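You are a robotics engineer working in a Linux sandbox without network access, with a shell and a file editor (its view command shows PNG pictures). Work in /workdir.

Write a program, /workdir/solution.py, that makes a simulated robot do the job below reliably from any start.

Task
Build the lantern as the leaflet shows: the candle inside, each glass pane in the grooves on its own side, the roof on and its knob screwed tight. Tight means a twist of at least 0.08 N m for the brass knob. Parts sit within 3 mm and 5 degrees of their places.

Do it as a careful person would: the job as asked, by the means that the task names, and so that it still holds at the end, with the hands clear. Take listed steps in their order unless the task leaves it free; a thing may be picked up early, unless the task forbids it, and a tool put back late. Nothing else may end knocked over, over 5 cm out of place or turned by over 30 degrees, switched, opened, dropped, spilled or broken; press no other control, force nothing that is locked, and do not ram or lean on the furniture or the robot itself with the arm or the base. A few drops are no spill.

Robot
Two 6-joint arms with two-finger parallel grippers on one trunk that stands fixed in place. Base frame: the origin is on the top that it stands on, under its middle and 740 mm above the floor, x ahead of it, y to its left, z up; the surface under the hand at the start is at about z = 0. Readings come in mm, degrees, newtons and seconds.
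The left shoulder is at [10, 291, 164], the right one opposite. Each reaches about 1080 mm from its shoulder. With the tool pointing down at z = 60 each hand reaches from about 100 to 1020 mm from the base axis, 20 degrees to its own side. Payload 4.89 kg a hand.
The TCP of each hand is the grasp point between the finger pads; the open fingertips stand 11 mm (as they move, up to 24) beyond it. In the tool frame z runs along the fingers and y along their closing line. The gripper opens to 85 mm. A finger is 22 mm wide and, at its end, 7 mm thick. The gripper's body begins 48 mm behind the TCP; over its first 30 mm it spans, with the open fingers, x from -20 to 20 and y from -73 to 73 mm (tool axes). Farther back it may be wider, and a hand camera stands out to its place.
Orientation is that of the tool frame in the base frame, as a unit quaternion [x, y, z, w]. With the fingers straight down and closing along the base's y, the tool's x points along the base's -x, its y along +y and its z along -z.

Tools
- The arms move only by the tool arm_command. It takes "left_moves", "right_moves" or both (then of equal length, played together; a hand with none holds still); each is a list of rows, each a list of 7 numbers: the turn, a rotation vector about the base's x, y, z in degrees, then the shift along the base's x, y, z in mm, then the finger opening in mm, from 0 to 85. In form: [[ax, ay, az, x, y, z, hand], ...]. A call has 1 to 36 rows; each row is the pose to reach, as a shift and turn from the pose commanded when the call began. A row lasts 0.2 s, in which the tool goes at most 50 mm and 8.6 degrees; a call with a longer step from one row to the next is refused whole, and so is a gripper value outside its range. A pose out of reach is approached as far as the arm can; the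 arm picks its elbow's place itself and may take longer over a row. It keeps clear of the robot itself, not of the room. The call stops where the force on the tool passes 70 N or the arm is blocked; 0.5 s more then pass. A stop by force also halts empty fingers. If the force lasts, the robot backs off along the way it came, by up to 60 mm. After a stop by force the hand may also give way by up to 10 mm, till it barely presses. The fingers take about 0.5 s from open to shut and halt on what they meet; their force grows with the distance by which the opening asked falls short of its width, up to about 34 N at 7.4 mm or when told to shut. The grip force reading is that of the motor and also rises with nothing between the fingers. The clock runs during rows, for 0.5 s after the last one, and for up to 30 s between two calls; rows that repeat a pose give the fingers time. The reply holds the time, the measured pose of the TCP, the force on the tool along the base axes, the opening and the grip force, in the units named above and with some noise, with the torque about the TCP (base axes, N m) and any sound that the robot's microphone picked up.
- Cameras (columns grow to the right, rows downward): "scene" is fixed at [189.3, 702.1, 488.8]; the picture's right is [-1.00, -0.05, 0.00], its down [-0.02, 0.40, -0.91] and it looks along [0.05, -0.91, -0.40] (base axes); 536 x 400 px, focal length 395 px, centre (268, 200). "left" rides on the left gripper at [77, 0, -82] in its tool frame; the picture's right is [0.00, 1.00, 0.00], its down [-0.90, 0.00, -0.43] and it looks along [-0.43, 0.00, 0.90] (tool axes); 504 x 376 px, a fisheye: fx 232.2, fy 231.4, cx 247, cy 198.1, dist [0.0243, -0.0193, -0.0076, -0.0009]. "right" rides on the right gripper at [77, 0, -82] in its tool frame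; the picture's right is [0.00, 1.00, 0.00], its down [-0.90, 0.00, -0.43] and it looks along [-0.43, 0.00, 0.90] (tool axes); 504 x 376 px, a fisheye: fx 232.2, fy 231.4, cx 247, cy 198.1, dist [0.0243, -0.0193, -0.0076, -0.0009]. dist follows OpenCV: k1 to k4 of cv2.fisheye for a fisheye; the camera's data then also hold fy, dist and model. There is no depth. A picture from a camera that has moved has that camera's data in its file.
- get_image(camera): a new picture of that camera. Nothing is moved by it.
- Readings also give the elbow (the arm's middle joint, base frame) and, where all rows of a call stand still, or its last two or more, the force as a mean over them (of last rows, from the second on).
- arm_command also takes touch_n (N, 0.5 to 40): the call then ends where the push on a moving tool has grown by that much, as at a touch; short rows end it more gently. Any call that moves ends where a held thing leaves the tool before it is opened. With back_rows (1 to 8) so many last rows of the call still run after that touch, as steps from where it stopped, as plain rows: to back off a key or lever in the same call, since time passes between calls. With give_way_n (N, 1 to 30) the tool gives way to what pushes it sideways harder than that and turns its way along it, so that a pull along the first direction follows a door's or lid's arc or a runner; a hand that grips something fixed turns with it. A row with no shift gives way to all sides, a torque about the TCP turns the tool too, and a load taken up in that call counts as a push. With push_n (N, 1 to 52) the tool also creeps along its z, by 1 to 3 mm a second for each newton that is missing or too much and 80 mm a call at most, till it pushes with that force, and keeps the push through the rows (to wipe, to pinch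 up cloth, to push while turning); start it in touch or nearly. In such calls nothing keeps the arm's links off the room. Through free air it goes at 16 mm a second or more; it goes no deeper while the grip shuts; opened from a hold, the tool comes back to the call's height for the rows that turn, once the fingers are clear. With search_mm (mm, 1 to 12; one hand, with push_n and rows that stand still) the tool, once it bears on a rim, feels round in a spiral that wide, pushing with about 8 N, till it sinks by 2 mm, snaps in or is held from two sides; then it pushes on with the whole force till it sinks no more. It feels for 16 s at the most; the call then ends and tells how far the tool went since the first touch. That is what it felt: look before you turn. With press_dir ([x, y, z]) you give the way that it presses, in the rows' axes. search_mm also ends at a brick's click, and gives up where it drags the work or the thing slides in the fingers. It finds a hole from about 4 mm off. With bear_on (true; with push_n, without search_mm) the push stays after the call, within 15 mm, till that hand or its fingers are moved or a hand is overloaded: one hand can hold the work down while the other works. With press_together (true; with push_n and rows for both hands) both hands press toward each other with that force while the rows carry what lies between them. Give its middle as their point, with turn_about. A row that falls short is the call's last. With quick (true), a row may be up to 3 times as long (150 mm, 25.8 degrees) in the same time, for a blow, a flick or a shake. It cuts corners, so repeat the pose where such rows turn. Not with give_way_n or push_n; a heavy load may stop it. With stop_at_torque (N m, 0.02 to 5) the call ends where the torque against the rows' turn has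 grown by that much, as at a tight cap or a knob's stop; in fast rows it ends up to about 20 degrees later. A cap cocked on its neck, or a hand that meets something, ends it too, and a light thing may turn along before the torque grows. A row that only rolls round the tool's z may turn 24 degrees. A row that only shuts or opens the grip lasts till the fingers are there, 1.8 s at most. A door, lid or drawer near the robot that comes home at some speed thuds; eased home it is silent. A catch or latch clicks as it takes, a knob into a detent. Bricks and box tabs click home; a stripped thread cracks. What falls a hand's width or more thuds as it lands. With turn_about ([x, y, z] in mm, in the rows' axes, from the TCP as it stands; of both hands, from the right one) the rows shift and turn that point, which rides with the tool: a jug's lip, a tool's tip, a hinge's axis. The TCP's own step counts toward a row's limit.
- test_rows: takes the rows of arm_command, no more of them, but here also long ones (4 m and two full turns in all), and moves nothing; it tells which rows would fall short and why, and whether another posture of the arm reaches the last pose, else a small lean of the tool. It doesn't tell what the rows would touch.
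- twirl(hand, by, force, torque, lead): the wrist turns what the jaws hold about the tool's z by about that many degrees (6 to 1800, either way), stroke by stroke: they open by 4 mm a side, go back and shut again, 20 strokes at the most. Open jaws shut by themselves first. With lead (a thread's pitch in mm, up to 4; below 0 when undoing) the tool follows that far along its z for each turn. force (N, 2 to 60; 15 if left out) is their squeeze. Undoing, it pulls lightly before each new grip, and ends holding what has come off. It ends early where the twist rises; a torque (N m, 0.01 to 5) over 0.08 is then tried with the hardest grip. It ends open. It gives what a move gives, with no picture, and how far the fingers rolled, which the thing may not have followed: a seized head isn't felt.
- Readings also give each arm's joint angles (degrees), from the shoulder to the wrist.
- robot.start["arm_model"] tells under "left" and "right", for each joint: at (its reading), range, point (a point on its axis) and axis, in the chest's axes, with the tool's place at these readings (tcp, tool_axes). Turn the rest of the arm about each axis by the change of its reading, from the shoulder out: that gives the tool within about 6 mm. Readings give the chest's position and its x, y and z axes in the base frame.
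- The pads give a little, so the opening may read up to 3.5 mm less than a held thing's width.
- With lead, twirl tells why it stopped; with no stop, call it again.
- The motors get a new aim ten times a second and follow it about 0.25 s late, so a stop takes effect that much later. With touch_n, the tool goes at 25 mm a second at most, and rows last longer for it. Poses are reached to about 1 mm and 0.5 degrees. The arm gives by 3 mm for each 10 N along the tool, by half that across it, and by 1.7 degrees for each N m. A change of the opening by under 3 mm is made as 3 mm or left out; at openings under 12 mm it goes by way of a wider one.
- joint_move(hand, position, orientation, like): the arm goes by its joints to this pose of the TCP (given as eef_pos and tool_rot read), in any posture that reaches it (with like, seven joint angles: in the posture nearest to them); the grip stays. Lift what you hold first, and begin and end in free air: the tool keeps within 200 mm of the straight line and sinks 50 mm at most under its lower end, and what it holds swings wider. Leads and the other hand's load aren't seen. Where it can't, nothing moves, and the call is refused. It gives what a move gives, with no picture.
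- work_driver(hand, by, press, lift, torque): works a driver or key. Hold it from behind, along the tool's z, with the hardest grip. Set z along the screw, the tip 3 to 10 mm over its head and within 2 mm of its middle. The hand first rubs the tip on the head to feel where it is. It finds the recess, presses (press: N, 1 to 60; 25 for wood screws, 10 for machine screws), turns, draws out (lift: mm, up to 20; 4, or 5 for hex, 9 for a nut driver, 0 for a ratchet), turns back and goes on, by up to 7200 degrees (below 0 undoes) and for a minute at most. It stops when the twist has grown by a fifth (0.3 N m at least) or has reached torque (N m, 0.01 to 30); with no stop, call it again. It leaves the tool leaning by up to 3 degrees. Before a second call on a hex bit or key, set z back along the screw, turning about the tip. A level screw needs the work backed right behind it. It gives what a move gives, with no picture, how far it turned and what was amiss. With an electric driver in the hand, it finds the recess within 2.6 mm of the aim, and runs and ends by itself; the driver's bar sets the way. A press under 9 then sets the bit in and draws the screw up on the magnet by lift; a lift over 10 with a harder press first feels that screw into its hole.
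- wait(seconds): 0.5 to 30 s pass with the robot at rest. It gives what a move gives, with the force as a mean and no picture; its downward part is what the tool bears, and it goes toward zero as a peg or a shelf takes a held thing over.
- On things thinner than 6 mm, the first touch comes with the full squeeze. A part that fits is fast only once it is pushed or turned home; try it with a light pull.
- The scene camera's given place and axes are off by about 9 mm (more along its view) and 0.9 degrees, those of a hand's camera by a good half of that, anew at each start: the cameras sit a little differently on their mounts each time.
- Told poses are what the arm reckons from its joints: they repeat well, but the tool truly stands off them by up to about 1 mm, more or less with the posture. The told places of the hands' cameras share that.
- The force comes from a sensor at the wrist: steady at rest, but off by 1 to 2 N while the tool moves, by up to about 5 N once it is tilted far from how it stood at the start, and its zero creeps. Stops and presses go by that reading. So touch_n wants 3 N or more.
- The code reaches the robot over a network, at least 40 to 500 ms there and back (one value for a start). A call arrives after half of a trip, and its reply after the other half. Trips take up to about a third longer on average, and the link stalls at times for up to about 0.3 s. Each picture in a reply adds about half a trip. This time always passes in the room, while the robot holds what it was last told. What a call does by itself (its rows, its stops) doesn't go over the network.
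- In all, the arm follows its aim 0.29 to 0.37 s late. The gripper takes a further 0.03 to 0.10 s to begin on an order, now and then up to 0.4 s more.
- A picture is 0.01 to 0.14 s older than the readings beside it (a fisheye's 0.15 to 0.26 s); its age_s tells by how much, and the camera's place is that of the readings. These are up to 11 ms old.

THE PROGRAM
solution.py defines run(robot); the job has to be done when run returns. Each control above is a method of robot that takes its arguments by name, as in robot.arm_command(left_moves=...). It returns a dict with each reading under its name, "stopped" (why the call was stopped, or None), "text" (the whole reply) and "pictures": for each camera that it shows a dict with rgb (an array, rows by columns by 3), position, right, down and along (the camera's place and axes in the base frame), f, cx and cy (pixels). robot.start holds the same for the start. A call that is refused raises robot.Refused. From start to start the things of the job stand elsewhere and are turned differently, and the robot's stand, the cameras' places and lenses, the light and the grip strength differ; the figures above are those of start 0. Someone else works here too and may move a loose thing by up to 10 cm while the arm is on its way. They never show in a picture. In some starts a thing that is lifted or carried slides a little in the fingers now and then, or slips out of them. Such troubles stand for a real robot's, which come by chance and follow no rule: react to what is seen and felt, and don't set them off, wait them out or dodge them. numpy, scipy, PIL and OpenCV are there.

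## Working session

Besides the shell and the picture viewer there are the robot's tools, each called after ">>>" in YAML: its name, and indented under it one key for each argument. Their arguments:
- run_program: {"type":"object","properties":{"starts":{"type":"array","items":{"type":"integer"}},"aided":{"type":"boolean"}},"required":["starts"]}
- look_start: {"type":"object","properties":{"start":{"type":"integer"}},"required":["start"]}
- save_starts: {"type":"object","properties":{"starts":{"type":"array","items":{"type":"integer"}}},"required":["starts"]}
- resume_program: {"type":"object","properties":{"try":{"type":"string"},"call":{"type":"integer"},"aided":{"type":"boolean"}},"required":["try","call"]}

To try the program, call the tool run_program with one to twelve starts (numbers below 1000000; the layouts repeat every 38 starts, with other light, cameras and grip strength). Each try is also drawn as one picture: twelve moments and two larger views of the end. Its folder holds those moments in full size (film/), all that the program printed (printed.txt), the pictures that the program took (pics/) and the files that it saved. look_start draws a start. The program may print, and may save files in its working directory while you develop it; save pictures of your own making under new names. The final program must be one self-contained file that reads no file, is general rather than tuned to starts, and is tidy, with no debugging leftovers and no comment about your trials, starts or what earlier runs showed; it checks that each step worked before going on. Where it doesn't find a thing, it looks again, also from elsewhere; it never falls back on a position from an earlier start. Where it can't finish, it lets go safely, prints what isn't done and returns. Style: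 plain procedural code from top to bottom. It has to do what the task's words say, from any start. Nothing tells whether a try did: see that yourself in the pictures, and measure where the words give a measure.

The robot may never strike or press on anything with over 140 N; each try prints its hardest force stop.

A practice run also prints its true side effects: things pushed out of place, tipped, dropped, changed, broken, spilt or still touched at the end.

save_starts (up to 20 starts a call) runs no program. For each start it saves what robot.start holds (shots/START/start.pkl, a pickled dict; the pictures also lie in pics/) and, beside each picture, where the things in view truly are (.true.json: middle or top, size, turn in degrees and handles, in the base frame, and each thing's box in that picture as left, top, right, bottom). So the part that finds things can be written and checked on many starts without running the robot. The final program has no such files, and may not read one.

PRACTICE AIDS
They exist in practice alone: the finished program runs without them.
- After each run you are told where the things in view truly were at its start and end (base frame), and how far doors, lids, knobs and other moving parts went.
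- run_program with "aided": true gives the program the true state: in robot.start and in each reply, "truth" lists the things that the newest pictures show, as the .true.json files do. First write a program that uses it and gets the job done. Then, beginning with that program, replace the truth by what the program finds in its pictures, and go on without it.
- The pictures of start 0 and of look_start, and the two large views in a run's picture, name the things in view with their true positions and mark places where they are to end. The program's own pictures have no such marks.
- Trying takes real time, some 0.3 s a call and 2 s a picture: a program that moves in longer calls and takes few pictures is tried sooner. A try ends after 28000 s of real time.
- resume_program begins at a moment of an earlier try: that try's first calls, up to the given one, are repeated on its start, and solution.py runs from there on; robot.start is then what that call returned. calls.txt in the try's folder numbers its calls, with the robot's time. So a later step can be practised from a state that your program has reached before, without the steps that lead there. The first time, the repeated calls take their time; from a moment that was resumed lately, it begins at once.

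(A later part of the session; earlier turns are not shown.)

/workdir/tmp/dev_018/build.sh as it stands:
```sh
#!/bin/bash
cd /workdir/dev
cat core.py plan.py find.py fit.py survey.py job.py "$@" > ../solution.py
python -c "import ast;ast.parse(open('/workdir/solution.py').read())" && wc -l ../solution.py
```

```bash
cd /workdir; ls; ls dev; wc -l dev/*.py
```

```text
dev
pics
runs
shots
solution.py
start0
tmp
base.py
build.sh
cal0.py
cal1.py
cal2.py
cal3.py
col.py
core.py
dbg.py
e1.py
e2.py
e3.py
e4.py
e5.py
e6.py
e7.py
e8.py
ed.py
ends.py
ev.py
fallen.py
feas.py
feas2.py
find.py
fit.py
fl.py
geo.py
geo2.py
job.py
kn.py
lib.py
main.py
mkends.py
mkpc.py
mont.py
pc.py
pecks.sh
plan.py
prep.py
res.py
rescue.py
rs.sh
rsum.sh
seg.sh
slides.py
sum.sh
survey.py
t.py
t2.py
t3.py
t4.py
t5.py
t6.py
t7.py
t8.py
tfind.py
tmp_edit.py
view.py
x.py
xdrop.py
y.py
    45 dev/base.py
    80 dev/cal0.py
    15 dev/cal1.py
    26 dev/cal2.py
    28 dev/cal3.py
    45 dev/col.py
   325 dev/core.py
   101 dev/dbg.py
    56 dev/e1.py
    78 dev/e2.py
    55 dev/e3.py
    23 dev/e4.py
    26 dev/e5.py
    26 dev/e6.py
    31 dev/e7.py
    23 dev/e8.py
    12 dev/ed.py
    29 dev/ends.py
    42 dev/ev.py
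   187 dev/fallen.py
    60 dev/feas.py
    32 dev/feas2.py
    92 dev/find.py
   215 dev/fit.py
    17 dev/fl.py
    26 dev/geo.py
    22 dev/geo2.py
   374 dev/job.py
    21 dev/kn.py
    45 dev/lib.py
    89 dev/main.py
    29 dev/mkends.py
    12 dev/mkpc.py
    11 dev/mont.py
    11 dev/pc.py
   172 dev/plan.py
    12 dev/prep.py
     6 dev/res.py
   229 dev/rescue.py
    24 dev/slides.py
   127 dev/survey.py
    10 dev/t.py
     8 dev/t2.py
   199 dev/t3.py
     5 dev/t4.py
    12 dev/t5.py
     7 dev/t6.py
    10 dev/t7.py
    25 dev/t8.py
    21 dev/tfind.py
    18 dev/tmp_edit.py
    18 dev/view.py
    12 dev/x.py
    21 dev/xdrop.py
    12 dev/y.py
  3257 total
```

```bash
cd /workdir; cat dev/rsum.sh dev/seg.sh dev/sum.sh dev/build.sh; cat dev/core.py
```

```text
#!/bin/bash
for d in /workdir/runs/$1_start*; do echo "== $(basename $d)"; grep -E "${P:-PRINT|RESULT|DRAG|STOP arm|crash|Error|PICK|ODD}" $d/log.txt | sed -E "s/'size[^]]*\], //; s/'name': //; s/, 'foot_top.*//; s/ T\[[^]]*\]//; s/PRINT At the //; s/'//g" | cut -c1-${W:-110} | uniq -f1 | head -${2:-30}; done
#!/bin/bash
# seg.sh RUN START fromcall tocall [width]
awk -v a=$3 -v b=$4 '{n=substr($1,2)+0; if(n>=a&&n<=b)print}' /workdir/runs/$1_start$2/log.txt | grep -vE "${X:-found |FIND|STOCK|weight|ODD|plan |  fit base|missing}" | sed -E 's/ +/ /g; s/ T\[[^]]*\]//' | cut -c1-${5:-175}
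#!/bin/bash
# short summary of runs: sum.sh 018 [pattern]
for d in /workdir/runs/$1_start*; do echo "== $(basename $d)"; grep -E "${2:-STOP|EXTRA|PRINT|ODD|END|Error|missing \[.+\]}" $d/log.txt | cut -c1-${3:-200} | head -${4:-14}; done
#!/bin/bash
cd /workdir/dev
cat core.py plan.py find.py fit.py survey.py job.py fallen.py rescue.py main.py "$@" > ../solution.py
python -c "import ast;ast.parse(open('/workdir/solution.py').read())" && wc -l ../solution.py
from itertools import product

import cv2
import numpy as np
from scipy.ndimage import gaussian_filter1d
from scipy.optimize import least_squares
from scipy.spatial.transform import Rotation

HANDS = ("left", "right")
SIDE = {"left": 1, "right": -1}
OTHER = {"left": "right", "right": "left"}
DOWN = np.diag([-1.0, 1.0, -1.0])
UP = np.array([0.0, 0.0, 1.0])
CAMERA_AT = np.array([77.0, 0.0, -82.0])

PANES = ("red", "yellow", "green", "blue")
POSTS = ("post 1", "post 2", "post 3", "post 4")
PARTS = ("candle", *POSTS, *PANES, "roof", "knob")
COLOURS = (*PANES, "white", "dark", "walnut", "copper", "brass", "wood")

state = {}


class Trouble(Exception):
    """A step did not work out."""


# ---------------------------------------------------------------- geometry

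def vec(*values):
    return np.array(values, float)


def at_height(point, z):
    return vec(point[0], point[1], z)


def wrap(angle, period=360.0):
    return (angle + period / 2) % period - period / 2


def turn(rotvec):
    return Rotation.from_rotvec(rotvec, degrees=True).as_matrix()


def turn_of(matrix):
    return Rotation.from_matrix(matrix).as_rotvec(degrees=True)


def spin(yaw):
    return turn([0.0, 0.0, yaw])


def heading(direction):
    return float(np.degrees(np.arctan2(direction[1], direction[0])))


def frame(position, axes=None):
    pose = np.eye(4)
    pose[:3, 3] = position
    if axes is not None:
        pose[:3, :3] = axes
    return pose


def standing(position, yaw=0.0):
    return frame(position, spin(yaw))


def pointing_down(position, yaw):
    return frame(position, spin(yaw) @ DOWN)


def shifted(pose, shift):
    return frame(pose[:3, 3] + shift, pose[:3, :3])


def moved(pose, about, shift, rotvec):
    """The pose, shifted along and turned about the axes of another frame."""
    return about @ frame(shift, turn(rotvec)) @ np.linalg.inv(about) @ pose


def at_level(pose, z):
    return frame(at_height(pose[:3, 3], z), pose[:3, :3])


def raised(pose, z):
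    """The pose, lifted to the height z if it is below it."""
    return at_level(pose, max(z, pose[2, 3]))


def apply(pose, points):
    return np.asarray(points, float) @ pose[:3, :3].T + pose[:3, 3]


def ring(radius, z, count=8, first=0.0):
    angles = np.radians(first + 360 * np.arange(count) / count)
    return np.stack([radius * np.cos(angles), radius * np.sin(angles), np.full(count, float(z))], 1)


def lattice(*axes):
    return np.array(list(product(*axes)), float)


def yaw_of(pose):
    return heading(pose[:3, 0])


def lean_of(pose):
    return float(np.degrees(np.arccos(min(1.0, abs(pose[2, 2])))))


SOCKETS = [standing(spin(yaw) @ vec(-45, -45, 4), yaw) for yaw in (0, 90, 180, 270)]


def gap_between(a, b):
    return np.linalg.norm(a[:3, 3] - b[:3, 3]), np.linalg.norm(turn_of(a[:3, :3] @ b[:3, :3].T))


# ---------------------------------------------------------------- moving the arms

def order(method, **arguments):
    try:
        state["reply"] = getattr(state["robot"], method)(**arguments)
    except state["robot"].Refused as refusal:
        raise Trouble(f"the robot refused a move: {refusal}")
    return state["reply"]


def reading(hand, name):
    return np.array(state["reply"][hand + "_" + name], float)


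def tool_pose(hand):
    return frame(reading(hand, "eef_pos"), Rotation.from_quat(reading(hand, "tool_rot")).as_matrix())


def row_to(aim, pose, gap):
    rotation = turn_of(pose[:3, :3] @ aim[:3, :3].T)
    return [float(v) for v in (*rotation, *(pose[:3, 3] - aim[:3, 3]), gap)]


def steps_between(a, b, step, swing=8.0):
    rotation = turn_of(b[:3, :3] @ a[:3, :3].T)
    shift = b[:3, 3] - a[:3, 3]
    count = max(1, int(np.ceil(max(np.linalg.norm(shift) / step, np.linalg.norm(rotation) / swing))))
    return [frame(a[:3, 3] + shift * k / count, turn(rotation * k / count) @ a[:3, :3])
            for k in range(1, count + 1)]


def move(hand, *poses, gap=None, step=40.0, rest=1, **options):
    """Take the tool through the poses in straight lines; returns why it stopped, or None."""
    arm = state[hand]
    arm["gap"] = arm["gap"] if gap is None else gap
    path = [arm["aim"]]
    for pose in poses or [arm["aim"]]:
        path += steps_between(path[-1], pose, step)
    path = path[1:] + [path[-1]] * rest
    for first in range(0, len(path), 36):
        part = path[first:first + 36]
        rows = [row_to(arm["aim"], pose, arm["gap"]) for pose in part]
        reply = order("arm_command", **{hand + "_moves": rows}, **options)
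        off, twist = gap_between(tool_pose(hand), part[-1])
        short = off > 6 or twist > 3
        if reply["stopped"] or short:
            arm["aim"] = tool_pose(hand)
            return reply["stopped"] or "it fell short"
        arm["aim"] = part[-1]
    return None


def go(hand, *poses, **options):
    reason = move(hand, *poses, **options)
    if reason:
        raise Trouble(f"the {hand} arm stopped: {reason}")


# ---------------------------------------------------------------- cameras

def axes_of(picture):
    u, _, v = np.linalg.svd(np.stack([picture["right"], picture["down"], picture["along"]], 1))
    return u @ v


def corrected(picture, fix):
    """The camera of a picture with the found errors of its mount and lens taken out."""
    return {"rgb": picture["rgb"], "picture": picture,
            "pose": frame(picture["position"], axes_of(picture)) @ frame(fix[:3], turn(fix[3:6])),
            "focal": vec(picture["f"], picture["fy"]) * (1 + fix[6] / 100),
            "centre": vec(picture["cx"], picture["cy"]) + fix[7:9],
            "dist": np.asarray(picture["dist"], float) + [fix[9] / 100, 0, 0, 0]}


def project(view, points):
    local = (np.asarray(points, float) - view["pose"][:3, 3]) @ view["pose"][:3, :3]
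    radius = np.hypot(local[..., 0], local[..., 1]) + 1e-9
    angle = np.arctan2(radius, local[..., 2])
    bent = angle * np.polyval([*view["dist"][::-1], 1], np.minimum(angle, 1.35) ** 2)
    return view["centre"] + view["focal"] * local[..., :2] * (bent / radius)[..., None]


def rays(view, pixels):
    flat = (np.asarray(pixels, float) - view["centre"]) / view["focal"]
    bent = np.linalg.norm(flat, axis=-1) + 1e-9
    angle = bent
    for _ in range(5):
        angle = bent / np.polyval([*view["dist"][::-1], 1], np.minimum(angle, 1.35) ** 2)
    local = np.concatenate([flat * (np.sin(angle) / bent)[..., None], np.cos(angle)[..., None]], -1)
    return local @ view["pose"][:3, :3].T


def on_level(view, pixels, z):
    origin, way = view["pose"][:3, 3], rays(view, pixels)
    return origin + way * ((z - origin[2]) / np.minimum(way[..., 2], -1e-3))[..., None]


def sample(image, pixels, smooth=cv2.INTER_LINEAR):
    pixels = np.asarray(pixels, np.float32)
    return cv2.remap(image, pixels[..., 0], pixels[..., 1], smooth)


def level_grid(centre, half, pitch, z):
    xs, ys = (middle + np.arange(-reach, reach + pitch / 2, pitch) for middle, reach in zip(centre, half * np.ones(2)))
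    return np.stack(np.broadcast_arrays(xs[None, :], ys[:, None], float(z)), -1)


def unhidden(view, points, screens=()):
    """Which points lie in the picture, clear of the hand's own fingers and of the given blocks."""
    pixels = project(view, points)
    height, width = view["rgb"].shape[:2]
    inside = (np.abs(pixels - [width / 2, height / 2]) < [width / 2 - 4, height / 2 - 4]).all(-1)
    inside &= np.linalg.norm(pixels - [width / 2, height / 2], axis=-1) < 0.48 * width
    to_tool = np.linalg.inv(view["tool"])
    eye, local = apply(to_tool, view["pose"][:3, 3]), apply(to_tool, points)
    tips = 26 - 13 * (view["gap"] / 85) ** 2
    for x in (12.0, 0.0, -12.0):
        share = (eye[0] - x) / np.maximum(eye[0] - local[..., 0], 1e-6)
        cut = eye + (local - eye) * share[..., None]
        fingers = (np.abs(cut[..., 1]) > view["gap"] / 2 - 1) & (np.abs(cut[..., 1]) < 75) & (cut[..., 2] < tips)
        inside &= ~((share < 1) & (fingers | (cut[..., 2] < -40)))
    for pose, (x, y, low, high) in screens:
        eye = (view["pose"][:3, 3] - pose[:3, 3]) @ pose[:3, :3]
        way = (points - view["pose"][:3, 3]) @ pose[:3, :3] + 1e-9
        near, far = (vec(-x, -y, low) + 0.5 - eye) / way, (vec(x, y, high) - 0.5 - eye) / way
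        enter, leave = np.minimum(near, far).max(-1), np.maximum(near, far).min(-1)
        inside &= ~((enter < np.minimum(leave, 1)) & (leave > 0))
    return inside


def look(hand):
    order("wait", seconds=0.5)
    picture = state["robot"].get_image(camera=hand)["pictures"][hand]
    tool = frame(reading(hand, "eef_pos"), axes_of(picture) @ state[hand]["mount"])
    view = corrected({**picture, "position": apply(tool, CAMERA_AT)}, state[hand]["fix"])
    held = state[hand]["held"]
    load = {held["name"]: tool @ np.linalg.inv(held["grip"])} if held else {}
    return {**view, "tool": tool, "gap": float(reading(hand, "finger_gap")), "load": load}


def table_grain(view, grid):
    """The table's fine markings as seen from above, and where they can be trusted."""
    rgb = view["rgb"].astype(np.float32)
    woody = ((rgb[..., 0] > 60) & (rgb[..., 0] > 1.2 * rgb[..., 2])).astype(np.uint8)
    woody = cv2.erode(cv2.morphologyEx(woody, cv2.MORPH_CLOSE, np.ones((5, 5))), np.ones((5, 5)))
    pixels = project(view, grid)
    grain = sample(np.log(rgb.mean(2) + 8), pixels, cv2.INTER_CUBIC)
    offset = grid - view["pose"][:3, 3]
    steep = np.hypot(offset[..., 0], offset[..., 1]) < -1.15 * offset[..., 2]
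    usable = sample(woody, pixels, cv2.INTER_NEAREST) * steep
    return cv2.GaussianBlur(grain, (0, 0), 1) - cv2.GaussianBlur(grain, (0, 0), 4), usable


def match_grain(first, second, grid, reach):
    """Pairs of table points at which two top views show the same marking."""
    half = 14
    rim = half + reach + 1
    usable = np.zeros_like(first[1])
    usable[rim:-rim, rim:-rim] = cv2.erode(first[1] & second[1], np.ones((33, 33)))[rim:-rim, rim:-rim]
    corners = cv2.goodFeaturesToTrack(first[0], 250, 0.003, 14, mask=usable, blockSize=9)
    pairs = []
    for x, y in [] if corners is None else corners[:, 0].astype(int):
        window = second[0][y - rim + 1:y + rim, x - rim + 1:x + rim]
        score = cv2.matchTemplate(window, first[0][y - half:y + half + 1, x - half:x + half + 1], cv2.TM_CCOEFF_NORMED)
        _, best, _, (i, j) = cv2.minMaxLoc(score)
        if best < 0.7 or min(i, j) == 0 or max(i, j) == 2 * reach:
            continue
        s = score[j - 1:j + 2, i - 1:i + 2]
        skew = (s[2, 2] + s[0, 0] - s[2, 0] - s[0, 2]) / 4
        curve = np.array([[s[1, 0] + s[1, 2] - 2 * best, skew], [skew, s[0, 1] + s[2, 1] - 2 * best]])
        if np.linalg.eigvalsh(curve)[1] < -0.03:
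            slide = vec(i, j) - reach - np.linalg.solve(curve, [(s[1, 2] - s[1, 0]) / 2, (s[2, 1] - s[0, 1]) / 2])
            pairs.append([grid[y, x], grid[y, x] + vec(*slide, 0)])
    return np.array(pairs).reshape(-1, 2, 3)


def calibrate(views):
    """Errors of a hand camera's mount and lens, from views of the table that have to agree."""
    spread = vec(3, 3, 6, 0.6, 0.6, 0.6, 3, 3, 3, 3, 0.15, 0.15)
    grid = level_grid(np.mean([view["tool"][:3, 3] for view in views], 0), 330, 1.0, 0)

    def adjusted(fix):
        result = [corrected(view["picture"], fix) for view in views]
        for new, view in zip(result, views):
            pivot = view["tool"][:3, 3]
            new["pose"] = frame(pivot, turn([fix[10], fix[11], 0])) @ frame(-pivot) @ new["pose"]
        return result

    def misfit(fix):
        cameras = adjusted(fix)
        apart = np.concatenate([(on_level(cameras[i], a, 0) - on_level(cameras[j], b, 0))[:, :2].ravel()
                                for i, j, a, b in links])
        return np.r_[np.sign(apart) * np.sqrt(np.log1p((apart / scatter) ** 2)), 3 * fix / spread]

    fix = np.zeros(12)
    for reach, scatter in ((20, 2.0), (4, 0.6), (2, 0.3)):
        cameras = adjusted(fix)
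        grains = [table_grain(camera, grid) for camera in cameras]
        links = []
        for j in range(len(views)):
            for i in range(j):
                pairs = match_grain(grains[i], grains[j], grid, reach)
                links.append((i, j, project(cameras[i], pairs[:, 0]), project(cameras[j], pairs[:, 1])))
        solved = least_squares(misfit, fix, x_scale=spread, max_nfev=25)
        fix = solved.x
    return fix, int((np.abs(solved.fun[:-12]) < 1).sum() // 2)
```

```bash
cd /workdir; cat dev/plan.py dev/find.py dev/survey.py
```

```text
# ---------------------------------------------------------------- keeping clear

BLOCKS = {"base": [(60, 60, 0, 22)], "candle": [(17, 17, 0, 33)], "knob": [(12, 12, 0, 26)],
          "roof": [(60, 60, 0, 14), (35, 35, 0, 26), (13, 13, 0, 64)], "post": [(8, 8, 0, 130)],
          "pane": [(41, 2, 0, 108)], "rack": [(32, 32, 0, 22)], "tray": [(57, 30, 0, 20)],
          "leaflet": [(210, 165, -130, 0)]}
STAND = [(frame([0, 0, 0]), (48, 48, 0, 60)), (frame([0, 0, 0]), (76, 27, 60, 112)),
         (frame([0, 0, 100], turn([0, -15, 0])), (22, 15, 0, 800))]


def kind(name):
    return "pane" if name in PANES else name.split()[0]


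def arm_points(hand, poses):
    """Shoulder, elbow, wrist points and sideways direction for tool poses, and how far inside its range the arm is."""
    side, shoulder = SIDE[hand], state[hand]["shoulder"]
    along = poses[:, :3, 2]
    wrist = poses[:, :3, 3] - 242 * along
    offset = wrist - shoulder
    radius = np.hypot(offset[:, 0], offset[:, 1])
    azimuth = np.arctan2(offset[:, 1], offset[:, 0]) + side * np.arcsin(np.minimum(1, 134 / radius))
    ahead = np.stack([np.cos(azimuth), np.sin(azimuth), 0 * azimuth], 1)
    inward = side * np.cross(ahead, UP)
    link = side * np.cross(inward, along)
    bent = np.linalg.norm(link, axis=1)
    link /= bent[:, None] + 1e-9
    forearm = wrist - 100 * link - 134 * inward
    span = np.linalg.norm(forearm - shoulder, axis=1)
    rise = np.arctan2(forearm[:, 2] - shoulder[2], ((forearm - shoulder) * ahead).sum(1))
    rise += np.arccos(np.clip((span ** 2 + 425 ** 2 - 392 ** 2) / (850 * span), -1, 1))
    elbow = shoulder + 425 * (np.cos(rise)[:, None] * ahead + np.sin(rise)[:, None] * UP)
    roll = np.degrees(np.arccos(np.clip(-(poses[:, :3, 0] * link).sum(1), -1, 1)))
    slack = np.min([radius - 155, 812 - span, span - 150, 3 * (171 - roll), 200 * (bent - 0.55),
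                    3 * (110 - np.degrees(np.abs(azimuth)))], 0)
    return shoulder + 0 * elbow, elbow, forearm, wrist, inward, slack


def beads(a, b, radius, count):
    """Spheres (x, y, z, radius) strung from a to b."""
    centres = np.stack([a + (b - a) * t for t in np.linspace(0, 1, count)], -2)
    return np.concatenate([centres, np.full(centres.shape[:-1] + (1,), float(radius))], -1)


def hand_spheres(gap):
    tips = 24 - 13 * (gap / 85) ** 2
    spheres = [(0, 0, -122, 40), (0, 0, -160, 42), (0, 0, -200, 42), (80, 0, -88, 27), (52, 0, -120, 20), (0, 0, -70, 22)]
    spheres += [(-44, y, -96, 20) for y in (-18, 0, 18)]
    for side in (-1, 1):
        spheres += [(x, side * (gap / 2 + 5), tips - 6, 6) for x in (-6, 6)]
        spheres += [(x, side * (gap / 2 + 8), tips - 18, 8) for x in (-4, 4)]
        spheres += [(0, side * (gap / 2 + 12), -18, 14), (0, side * (gap / 4 + 33), -45, 19), (0, side * 45, -72, 22),
                    (0, side * 22, -85, 24)]
    return np.array(spheres, float)


def arm_spheres(hand, poses, gap, load=()):
    """Spheres around the shoulder, the rest of the arm and the hand with its load, and the arm's slack."""
    shoulder, elbow, forearm, wrist, inward, slack = arm_points(hand, poses)
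    upper = np.concatenate([beads(shoulder - 120 * UP, shoulder, 68, 4),
                            beads(shoulder + 55 * inward, shoulder + 165 * inward, 62, 4),
                            beads(shoulder + 138 * inward, elbow + 138 * inward, 54, 9)], 1)
    lower = np.concatenate([beads(elbow + 20 * inward, elbow + 150 * inward, 58, 3), beads(elbow, forearm, 46, 9),
                            beads(forearm, forearm + 134 * inward, 46, 4), beads(forearm + 134 * inward, wrist, 46, 3)], 1)
    pieces = [hand_spheres(gap)] + ([np.array(load)] if len(load) else [])
    tool = np.concatenate([np.broadcast_to(piece, (len(poses), *piece.shape[-2:])) for piece in pieces], 1)
    tool[..., :3] = np.einsum("nij,nkj->nki", poses[:, :3, :3], tool[..., :3]) + poses[:, None, :3, 3]
    return upper, lower, tool, slack


def blocks(things, without=()):
    return [(pose, size) for name, pose in things.items() if name not in without for size in BLOCKS[kind(name)]]


def from_blocks(spheres, listed):
    """Least distance of each row of spheres from the blocks."""
    least = np.full(spheres.shape[:-1], np.inf)
    for pose, (x, y, low, high) in listed:
        local = (spheres[..., :3] - pose[:3, 3]) @ pose[:3, :3] - [0, 0, (low + high) / 2]
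        least = np.minimum(least, np.linalg.norm(np.maximum(np.abs(local) - [x, y, (high - low) / 2], 0), axis=-1))
    return (least - spheres[..., 3]).min(-1)


def from_spheres(a, b):
    apart = np.linalg.norm(a[:, :, None, :3] - b[:, None, :, :3], axis=-1)
    return (apart - a[:, :, None, 3] - b[:, None, :, 3]).min((1, 2))


def clearance(hand, poses, gap, without=(), load=()):
    """How much room is left at each pose; below zero it is out of reach or touches something."""
    upper, lower, tool, slack = arm_spheres(hand, np.array(poses), gap, load)
    other = state[OTHER[hand]]
    pose, opening, margin = (other["aim"], other["gap"], 0) if other["held"] else (parked(OTHER[hand]), 85, 20)
    neighbour = np.concatenate(arm_spheres(OTHER[hand], pose[None], opening)[:3], 1)
    arm = np.concatenate([upper[:, 4:], lower], 1)
    bulk = np.concatenate([lower, tool[:, tool[0, :, 3] > 10]], 1)
    return np.min([slack, (bulk[..., 2] - bulk[..., 3]).min(1), from_blocks(arm, blocks(state["things"]) + STAND) - 4,
                   from_blocks(tool, blocks(state["things"], without) + STAND),
                   from_spheres(tool, upper) - 18, from_spheres(np.concatenate([arm, tool], 1), neighbour) - margin], 0)


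def corners_of(listed):
    """The corners of blocks and the middles of their upper and lower edges."""
    return np.concatenate([apply(pose, lattice([-x, 0, x], [-y, 0, y], [low, high])) for pose, (x, y, low, high) in listed])


def load_spheres(name, grip):
    corners = corners_of(blocks({name: np.linalg.inv(grip)}))
    return np.c_[corners, np.full(len(corners), 5.0)]


def hang_of(pose, load):
    """How far the fingers or their load reach below the tool."""
    return max([26.0] + [-(pose[:3, :3] @ sphere[:3])[2] for sphere in load])


def travel_height(hang):
    """Height of the tool at which what hangs below it passes over all the parts."""
    return corners_of(blocks(state["things"], ["leaflet"]) + STAND[:2])[:, 2].max() + 28 + hang


def load_of(hand):
    held = state[hand]["held"]
    return load_spheres(held["name"], held["grip"]) if held else ()


def swing(start, goal, vias, extra):
    """Poses along straight legs, the tool turning about the vertical the short way plus extra degrees."""
    angle = wrap(heading(goal[:3, 1]) - heading(start[:3, 1])) + extra
    rest = turn_of(spin(-angle) @ goal[:3, :3] @ start[:3, :3].T)
    corners = np.array([start[:3, 3], *vias, goal[:3, 3]])
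    marks = np.r_[0, np.cumsum(np.linalg.norm(np.diff(corners, axis=0), axis=1) + 1e-6)]
    count = 1 + int(max(marks[-1] / 38, (abs(angle) + np.linalg.norm(rest)) / 7.5))
    return [frame([np.interp(t * marks[-1], marks, corners[:, k]) for k in range(3)],
                  spin(angle * t) @ turn(rest * t) @ start[:3, :3]) for t in np.linspace(0, 1, count + 1)]


def travel(hand, goal, gap=None):
    """Go up, over everything and down to the goal by the route that leaves most room."""
    arm = state[hand]
    if gap_between(goal, parked(hand))[0] > 10:
        make_way_for(hand)
    if np.linalg.norm((goal - arm["aim"])[:2, 3]) < 6 and gap_between(goal, arm["aim"])[1] < 5:
        return go(hand, goal, gap=gap)
    load = load_of(hand)
    level = travel_height(max(hang_of(arm["aim"], load), hang_of(goal, load)))
    routes = []
    for height in (level, level + 70, level + 150):
        for vias in ([], [(320, 0)], [(280, 120 * SIDE[hand])], [(330, -150 * SIDE[hand])], [(430, 150 * SIDE[hand])]):
            for extra in (0, 360, -360):
                path = swing(raised(arm["aim"], height), raised(goal, height), [at_height(v, height) for v in vias], extra)
                room = clearance(hand, path, max(arm["gap"], gap or 0), load=load)
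                cost = 0.05 * len(path) + 0.01 * (height - level) + 0.1 * np.maximum(-room, 0).sum()
                routes.append((min(room.min(), 15) - cost, room, path))
        if max(route[1].min() for route in routes) > 8:
            break
    _, room, path = max(routes, key=lambda route: route[0])
    if room.min() < min(-6, max(-16, min(room[0], room[-1]) - 2)):
        raise Trouble(f"no free way for the {hand} arm")
    go(hand, path[0], rest=0)
    go(hand, *path[1:], goal, gap=gap)


def parked(hand):
    return pointing_down([190, 170 * SIDE[hand], 640], 0)


def make_way_for(hand):
    other = OTHER[hand]
    if not state[other]["held"] and gap_between(state[other]["aim"], parked(other))[0] > 10:
        travel(other, parked(other))

# ---------------------------------------------------------------- finding things by their colours

def ramp(values, low, high):
    return np.clip((values - low) / (high - low), 0, 1)


def colour_maps(view):
    """How much each pixel looks like each of COLOURS, judged against the table's wood."""
    if "colours" not in view:
        rgb = cv2.GaussianBlur(view["rgb"].astype(np.float32), (0, 0), 0.7) + 6
        tones = np.log(np.dstack([rgb.mean(2), rgb[..., 0] / rgb[..., 1], rgb[..., 2] / rgb[..., 1]]))
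        woody = (tones[..., 0] > 4.2) & (np.abs(tones[..., 1] - 0.25) < 0.2) & (np.abs(tones[..., 2] + 0.5) < 0.3)
        light, red, blue = np.moveaxis(tones - np.median(tones[woody], 0), 2, 0)
        tint = red + 0.17 * light
        neutral = ramp(np.abs(tint), 0.2, 0.12)
        crimson = ramp(red + blue, 0.36, 0.48) * ramp(red, 0.25, 0.35)
        view["colours"] = np.dstack([
            crimson,
            neutral * ramp(blue, -0.17, -0.32) * ramp(light, -0.9, -0.6),
            ramp(tint, -0.16, -0.28) * ramp(blue, 0.1, 0.0),
            ramp(blue, 0.5, 0.62),
            ramp(blue, 0.18, 0.28) * ramp(blue, 0.6, 0.5) * ramp(light, -0.1, 0.15),
            ramp(light, -0.45, -0.7) * ramp(tint, 0.25, 0.15) * ramp(red, -0.1, 0.0),
            ramp(red + blue, 0.16, 0.3) * ramp(light, -0.2, -0.45) * ramp(tint, 0.2, 0.1) * ramp(red, -0.08, 0.0),
            ramp(tint, 0.12, 0.2) * (1 - crimson),
            ramp(blue - red / 2, -0.2, -0.5),
            neutral * ramp(np.abs(blue), 0.22, 0.12) * ramp(light, -0.7, -0.45)])
    return view["colours"]


def marks_of(name):
    """Groups of points of a thing that show a colour (weight above zero) or must not show it."""
    sloping = np.tan(np.radians(36))
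    return {
        "base": [("dark", 0.7, ring(63.6, 22, 4, 45)), ("dark", -0.7, ring(45, 22, 4)), ("yellow", 0.3, ring(21.5, 27))],
        "candle": [("white", 1, ring(13, 16)), ("white", -2, ring(31, 10))],
        "knob": [("yellow", 1, np.r_[ring(7, 16), [16 * UP]]), ("yellow", -1, ring(20, 16)), ("yellow", -1, [55 * UP])],
        "roof": [("copper", 1, np.r_[ring(74, 10, 4, 45), ring(52, 10, 4), ring(30, 22)]),
                 ("copper", -1, np.r_[ring(74, 10, 4, 17), ring(74, 10, 4, -17)])],
        "post": [("dark", 1, lattice([0], [0], [40, 70, 100, 125])), ("dark", -0.5, ring(18, 125))],
        "pane": [(name, 1, lattice([-35, 35], [0], [40, 70, 100])), (name, -0.5, lattice([-50, 50], [0], [70, 100])),
                 (name, -0.5, lattice([-35, 35], [-14, 14], [100]))],
        "leaflet": [("white", 1, [(x, (z - 133) * sloping, z) for x in (-195, -70, 70, 195) for z in (16, 70, 125)]),
                    ("wood", 1, np.r_[lattice([-180, -60, 60, 180], [-112], [0]), lattice([-228, 228], [-85], [0])]),
                    ("white", -1, [(x, (z - 133) * sloping, z) for x in (-228, 228) for z in (16, 70)])],
    }[kind(name)]


def votes(views, points, screens):
    """Share of the views that show each colour at the points."""
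    total, count = 0, 0.3
    for view in views:
        nearness = 400 / np.maximum(np.linalg.norm(points - view["pose"][:3, 3], axis=-1), 300)
        weight = (unhidden(view, points, screens + blocks(view["load"])) * nearness ** 2)[..., None]
        total, count = total + weight * sample(colour_maps(view), project(view, points)), count + weight
    return total / count


def mark_score(name, pose, views):
    """How well the thing's marks match the pictures at this pose."""
    screens = blocks(state["things"], [name])
    return sum(weight * votes(views, apply(pose, points)[None], screens)[..., COLOURS.index(colour)].mean()
               for colour, weight, points in marks_of(name))


def survey_grid(views, centre, half, pitch, screens):
    return {"views": views, "centre": centre, "half": half, "pitch": pitch, "screens": screens, "levels": {}}


def score_map(grid, marks, yaw):
    """How well the marks, turned by yaw, match the pictures with their origin at each grid point."""
    score = 0
    for colour, weight, points in marks:
        for x, y, z in np.asarray(points) @ spin(yaw).T:
            if z not in grid["levels"]:
                level = votes(grid["views"], level_grid(grid["centre"], grid["half"], grid["pitch"], z), grid["screens"])
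                grid["levels"][z] = dict(zip(COLOURS, cv2.split(level.astype(np.float32))))
            level = grid["levels"][z][colour]
            shift = np.array([[1, 0, -x / grid["pitch"]], [0, 1, -y / grid["pitch"]]])
            score = score + cv2.warpAffine(level, shift, level.shape[::-1]) * (weight / len(points))
    return score


def best_match(grid, marks, yaws, taken=()):
    """Pose and score of the marks' best match, away from the places that are taken."""
    scores = np.array([score_map(grid, marks, yaw) for yaw in yaws])
    places = level_grid(grid["centre"], grid["half"], grid["pitch"], 0)
    for place, radius in taken:
        scores[:, np.linalg.norm(places - at_height(place, 0), axis=-1) < radius] = -1
    k, row, column = np.unravel_index(np.argmax(scores), scores.shape)
    return standing(places[row, column], yaws[k]), float(scores[k, row, column])

# ---------------------------------------------------------------- surveying the table

YAWS = {"base": range(0, 90, 4), "roof": range(0, 90, 5), "pane": range(0, 180, 5), "leaflet": range(-140, -39, 3)}
LEAST_SCORE = {"base": 0.5, "roof": 0.55, "pane": 0.25, "post": 0.5, "candle": 0.45, "knob": 0.3, "leaflet": 1.3}
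HOLDER = {"post": "rack", "pane": "tray"}
FIRST_GUESSES = {"post": [(0, yaw) for yaw in (0, 18, -18, 36, -36)], "pane": [(0, 0), (4, 0), (-4, 0), (0, 6), (0, -6)]}
OVERVIEWS = [(230, 0, 330), (330, 280, 310), (460, 280, 350), (420, 40, 350)]


def spread_of(name, shift):
    """How far a standing thing may be off: in place, in lean and in yaw."""
    return shift, shift, 0, 2.0 * (kind(name) == "pane"), 0, 0 if name in ("candle", "knob") else shift


def best_fit(views, name, pose, shift, reaches=(5, 2.5, 1.5)):
    """The best of the fits that begin a little to the sides of the pose or turned from it."""
    starts = [pose @ standing([0, y, 0], yaw) for y, yaw in FIRST_GUESSES.get(kind(name), [(0, 0)])]
    return max((fit_edges(views, name, start, spread_of(name, shift), reaches) for start in starts), key=lambda fit: fit[1].mean())


def refine(name, pose, views):
    """Fit a roughly placed thing to the views that are nearest to it."""
    centre = apply(pose, UP * BLOCKS[kind(name)][-1][3])[None]
    views = [view for view in views if unhidden(view, centre, screens_for(name, pose, view))[0] or name == "base"]
    views = sorted(views, key=lambda view: np.linalg.norm(view["pose"][:3, 3] - centre))[:5]
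    return best_fit(views, name, pose, 10, (7, 4, 2, 1.5))


def stand_on_table_or_holder(name, pose, views):
    """Fit a thing at the heights at which it can stand: a pane in its tray, a post in its rack or on the table."""
    heights = {"pane": [6], "post": [6, 0, 22]}.get(kind(name), [0])
    lead = 0.02 if name in state["doubtful"] else 0.09
    return max((refine(name, at_level(pose, z), views) for z in heights), key=lambda fit: fit[1].mean() + lead * in_holder(fit[0]))


def record(name, pose):
    things = state["things"]
    things.update(lantern_at(pose) if name == "base" else {name: pose})
    if kind(name) in HOLDER and name not in state["doubtful"] and in_holder(pose):
        things[f"{HOLDER[kind(name)]} of {name}"] = standing(at_height(pose[:3, 3], 0), yaw_of(pose))


def lantern_marks():
    if "roof" in state["built"]:
        return [(colour, weight, apply(state["built"]["roof"], points)) for colour, weight, points in marks_of("roof")]
    marks = marks_of("base")
    for name, place in state["built"].items():
        if kind(name) == "post":
            marks += [(colour, weight, apply(place, points)) for colour, weight, points in marks_of(name)]
    total = sum(max(0, weight) for _, weight, _ in marks)
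    return [(colour, weight / total, points) for colour, weight, points in marks]


def robot_places():
    """Middle and radius of the robot's own feet."""
    return [(np.zeros(3), 65)] + [(state[hand]["shoulder"], 85) for hand in HANDS]


def find_all(views):
    """Find the lantern, the leaflet and all loose parts anew in the views."""
    things, middle = state["things"], vec(340, -20, 0)
    earlier, state["views"] = things.get("base"), views
    held = [state[hand]["held"]["name"] for hand in HANDS if state[hand]["held"]]
    loose = [name for name in ("roof", *PANES, *POSTS[::-1], "candle", "knob") if name not in state["built"] and name not in held]
    for name in ("base", "leaflet", *state["built"], *loose):
        things.pop(name, None)
    pose, score = best_match(survey_grid(views, middle, vec(440, 640), 7, []), marks_of("leaflet"), YAWS["leaflet"])
    if score > LEAST_SCORE["leaflet"]:
        things["leaflet"] = pose @ frame(133 * UP, turn([54, 0, 0]))
    grid = survey_grid(views, middle, vec(360, 620), 4, blocks(things, [n for n in things if n != "leaflet"]))
    yaws = YAWS["base"] if earlier is None else yaw_of(earlier) + np.arange(-44, 45, 4)
    pose, score = best_match(grid, lantern_marks(), yaws)
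    if score < LEAST_SCORE["base"] * (0.7 if state["built"] else 1):
        if earlier is not None:
            record("base", earlier)
        raise Trouble("the base is not to be seen")
    record("base", refine("base", pose, views)[0])
    taken = robot_places() + [(things[name][:3, 3], 18) for name in state["built"]]
    for name in loose:
        astray = kind(name) == "post" and name in state["doubtful"]
        if astray or name == "candle" or name == "knob" and "candle" not in loose:
            grid = survey_grid(views, middle, vec(360, 620), 4, blocks(things) + STAND)
        misleading = [(things["base"][:3, 3], 25 if astray else 75)]
        while name not in things and len(misleading) < 4:
            pose, score = best_match(grid, marks_of(name), YAWS.get(kind(name), [0]), taken + misleading)
            if score < LEAST_SCORE[kind(name)]:
                break
            misleading.append((pose[:3, 3], 25))
            pose, shares = stand_on_table_or_holder(name, pose, views)
            if shares.mean() > 0.3:
                record(name, pose)
                taken.append((pose[:3, 3], 28))


def overview(hand, attempt):
    """Pictures of the hand's half of the table from above; each attempt takes them from other places."""
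    views, aside = [], spin(100 * attempt) @ vec(0, 70 * (attempt > 0), 0)
    for x, y, z in OVERVIEWS:
        pose = pointing_down((vec(x, y, z) + aside) * [1, SIDE[hand], 1], 0)
        if clearance(hand, [pose], state[hand]["gap"], load=load_of(hand))[0] > 0:
            travel(hand, pose)
            views.append(look(hand))
    return views


def calibrate_camera(hand):
    side, views = SIDE[hand], []
    for x, y, z, yaw in ((330, 100, 330, 0), (300, 100, 200, 110), (300, 100, 200, 0), (300, 100, 200, -110), (300, 0, 200, 0)):
        go(hand, pointing_down([x, y * side, z], yaw * side))
        views.append(look(hand))
    fix, matches = calibrate(views)
    if matches < 100:
        raise Trouble(f"the {hand} camera's pictures of the table do not agree")
    state[hand]["fix"] = fix
    return [{**view, **corrected(view["picture"], fix)} for view in views]


def first_survey():
    """Calibrate both hand cameras and take pictures of the whole table."""
    for hand in HANDS:
        go(hand, raised(state[hand]["aim"], 330))
    go("right", pointing_down([330, -250, 400], 0), parked("right"))
    views = calibrate_camera("left")
    go("left", pointing_down([280, 120, 380], 0), parked("left"))
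    views += calibrate_camera("right")
    return views + overview("right", 0) + overview("left", 0)
```

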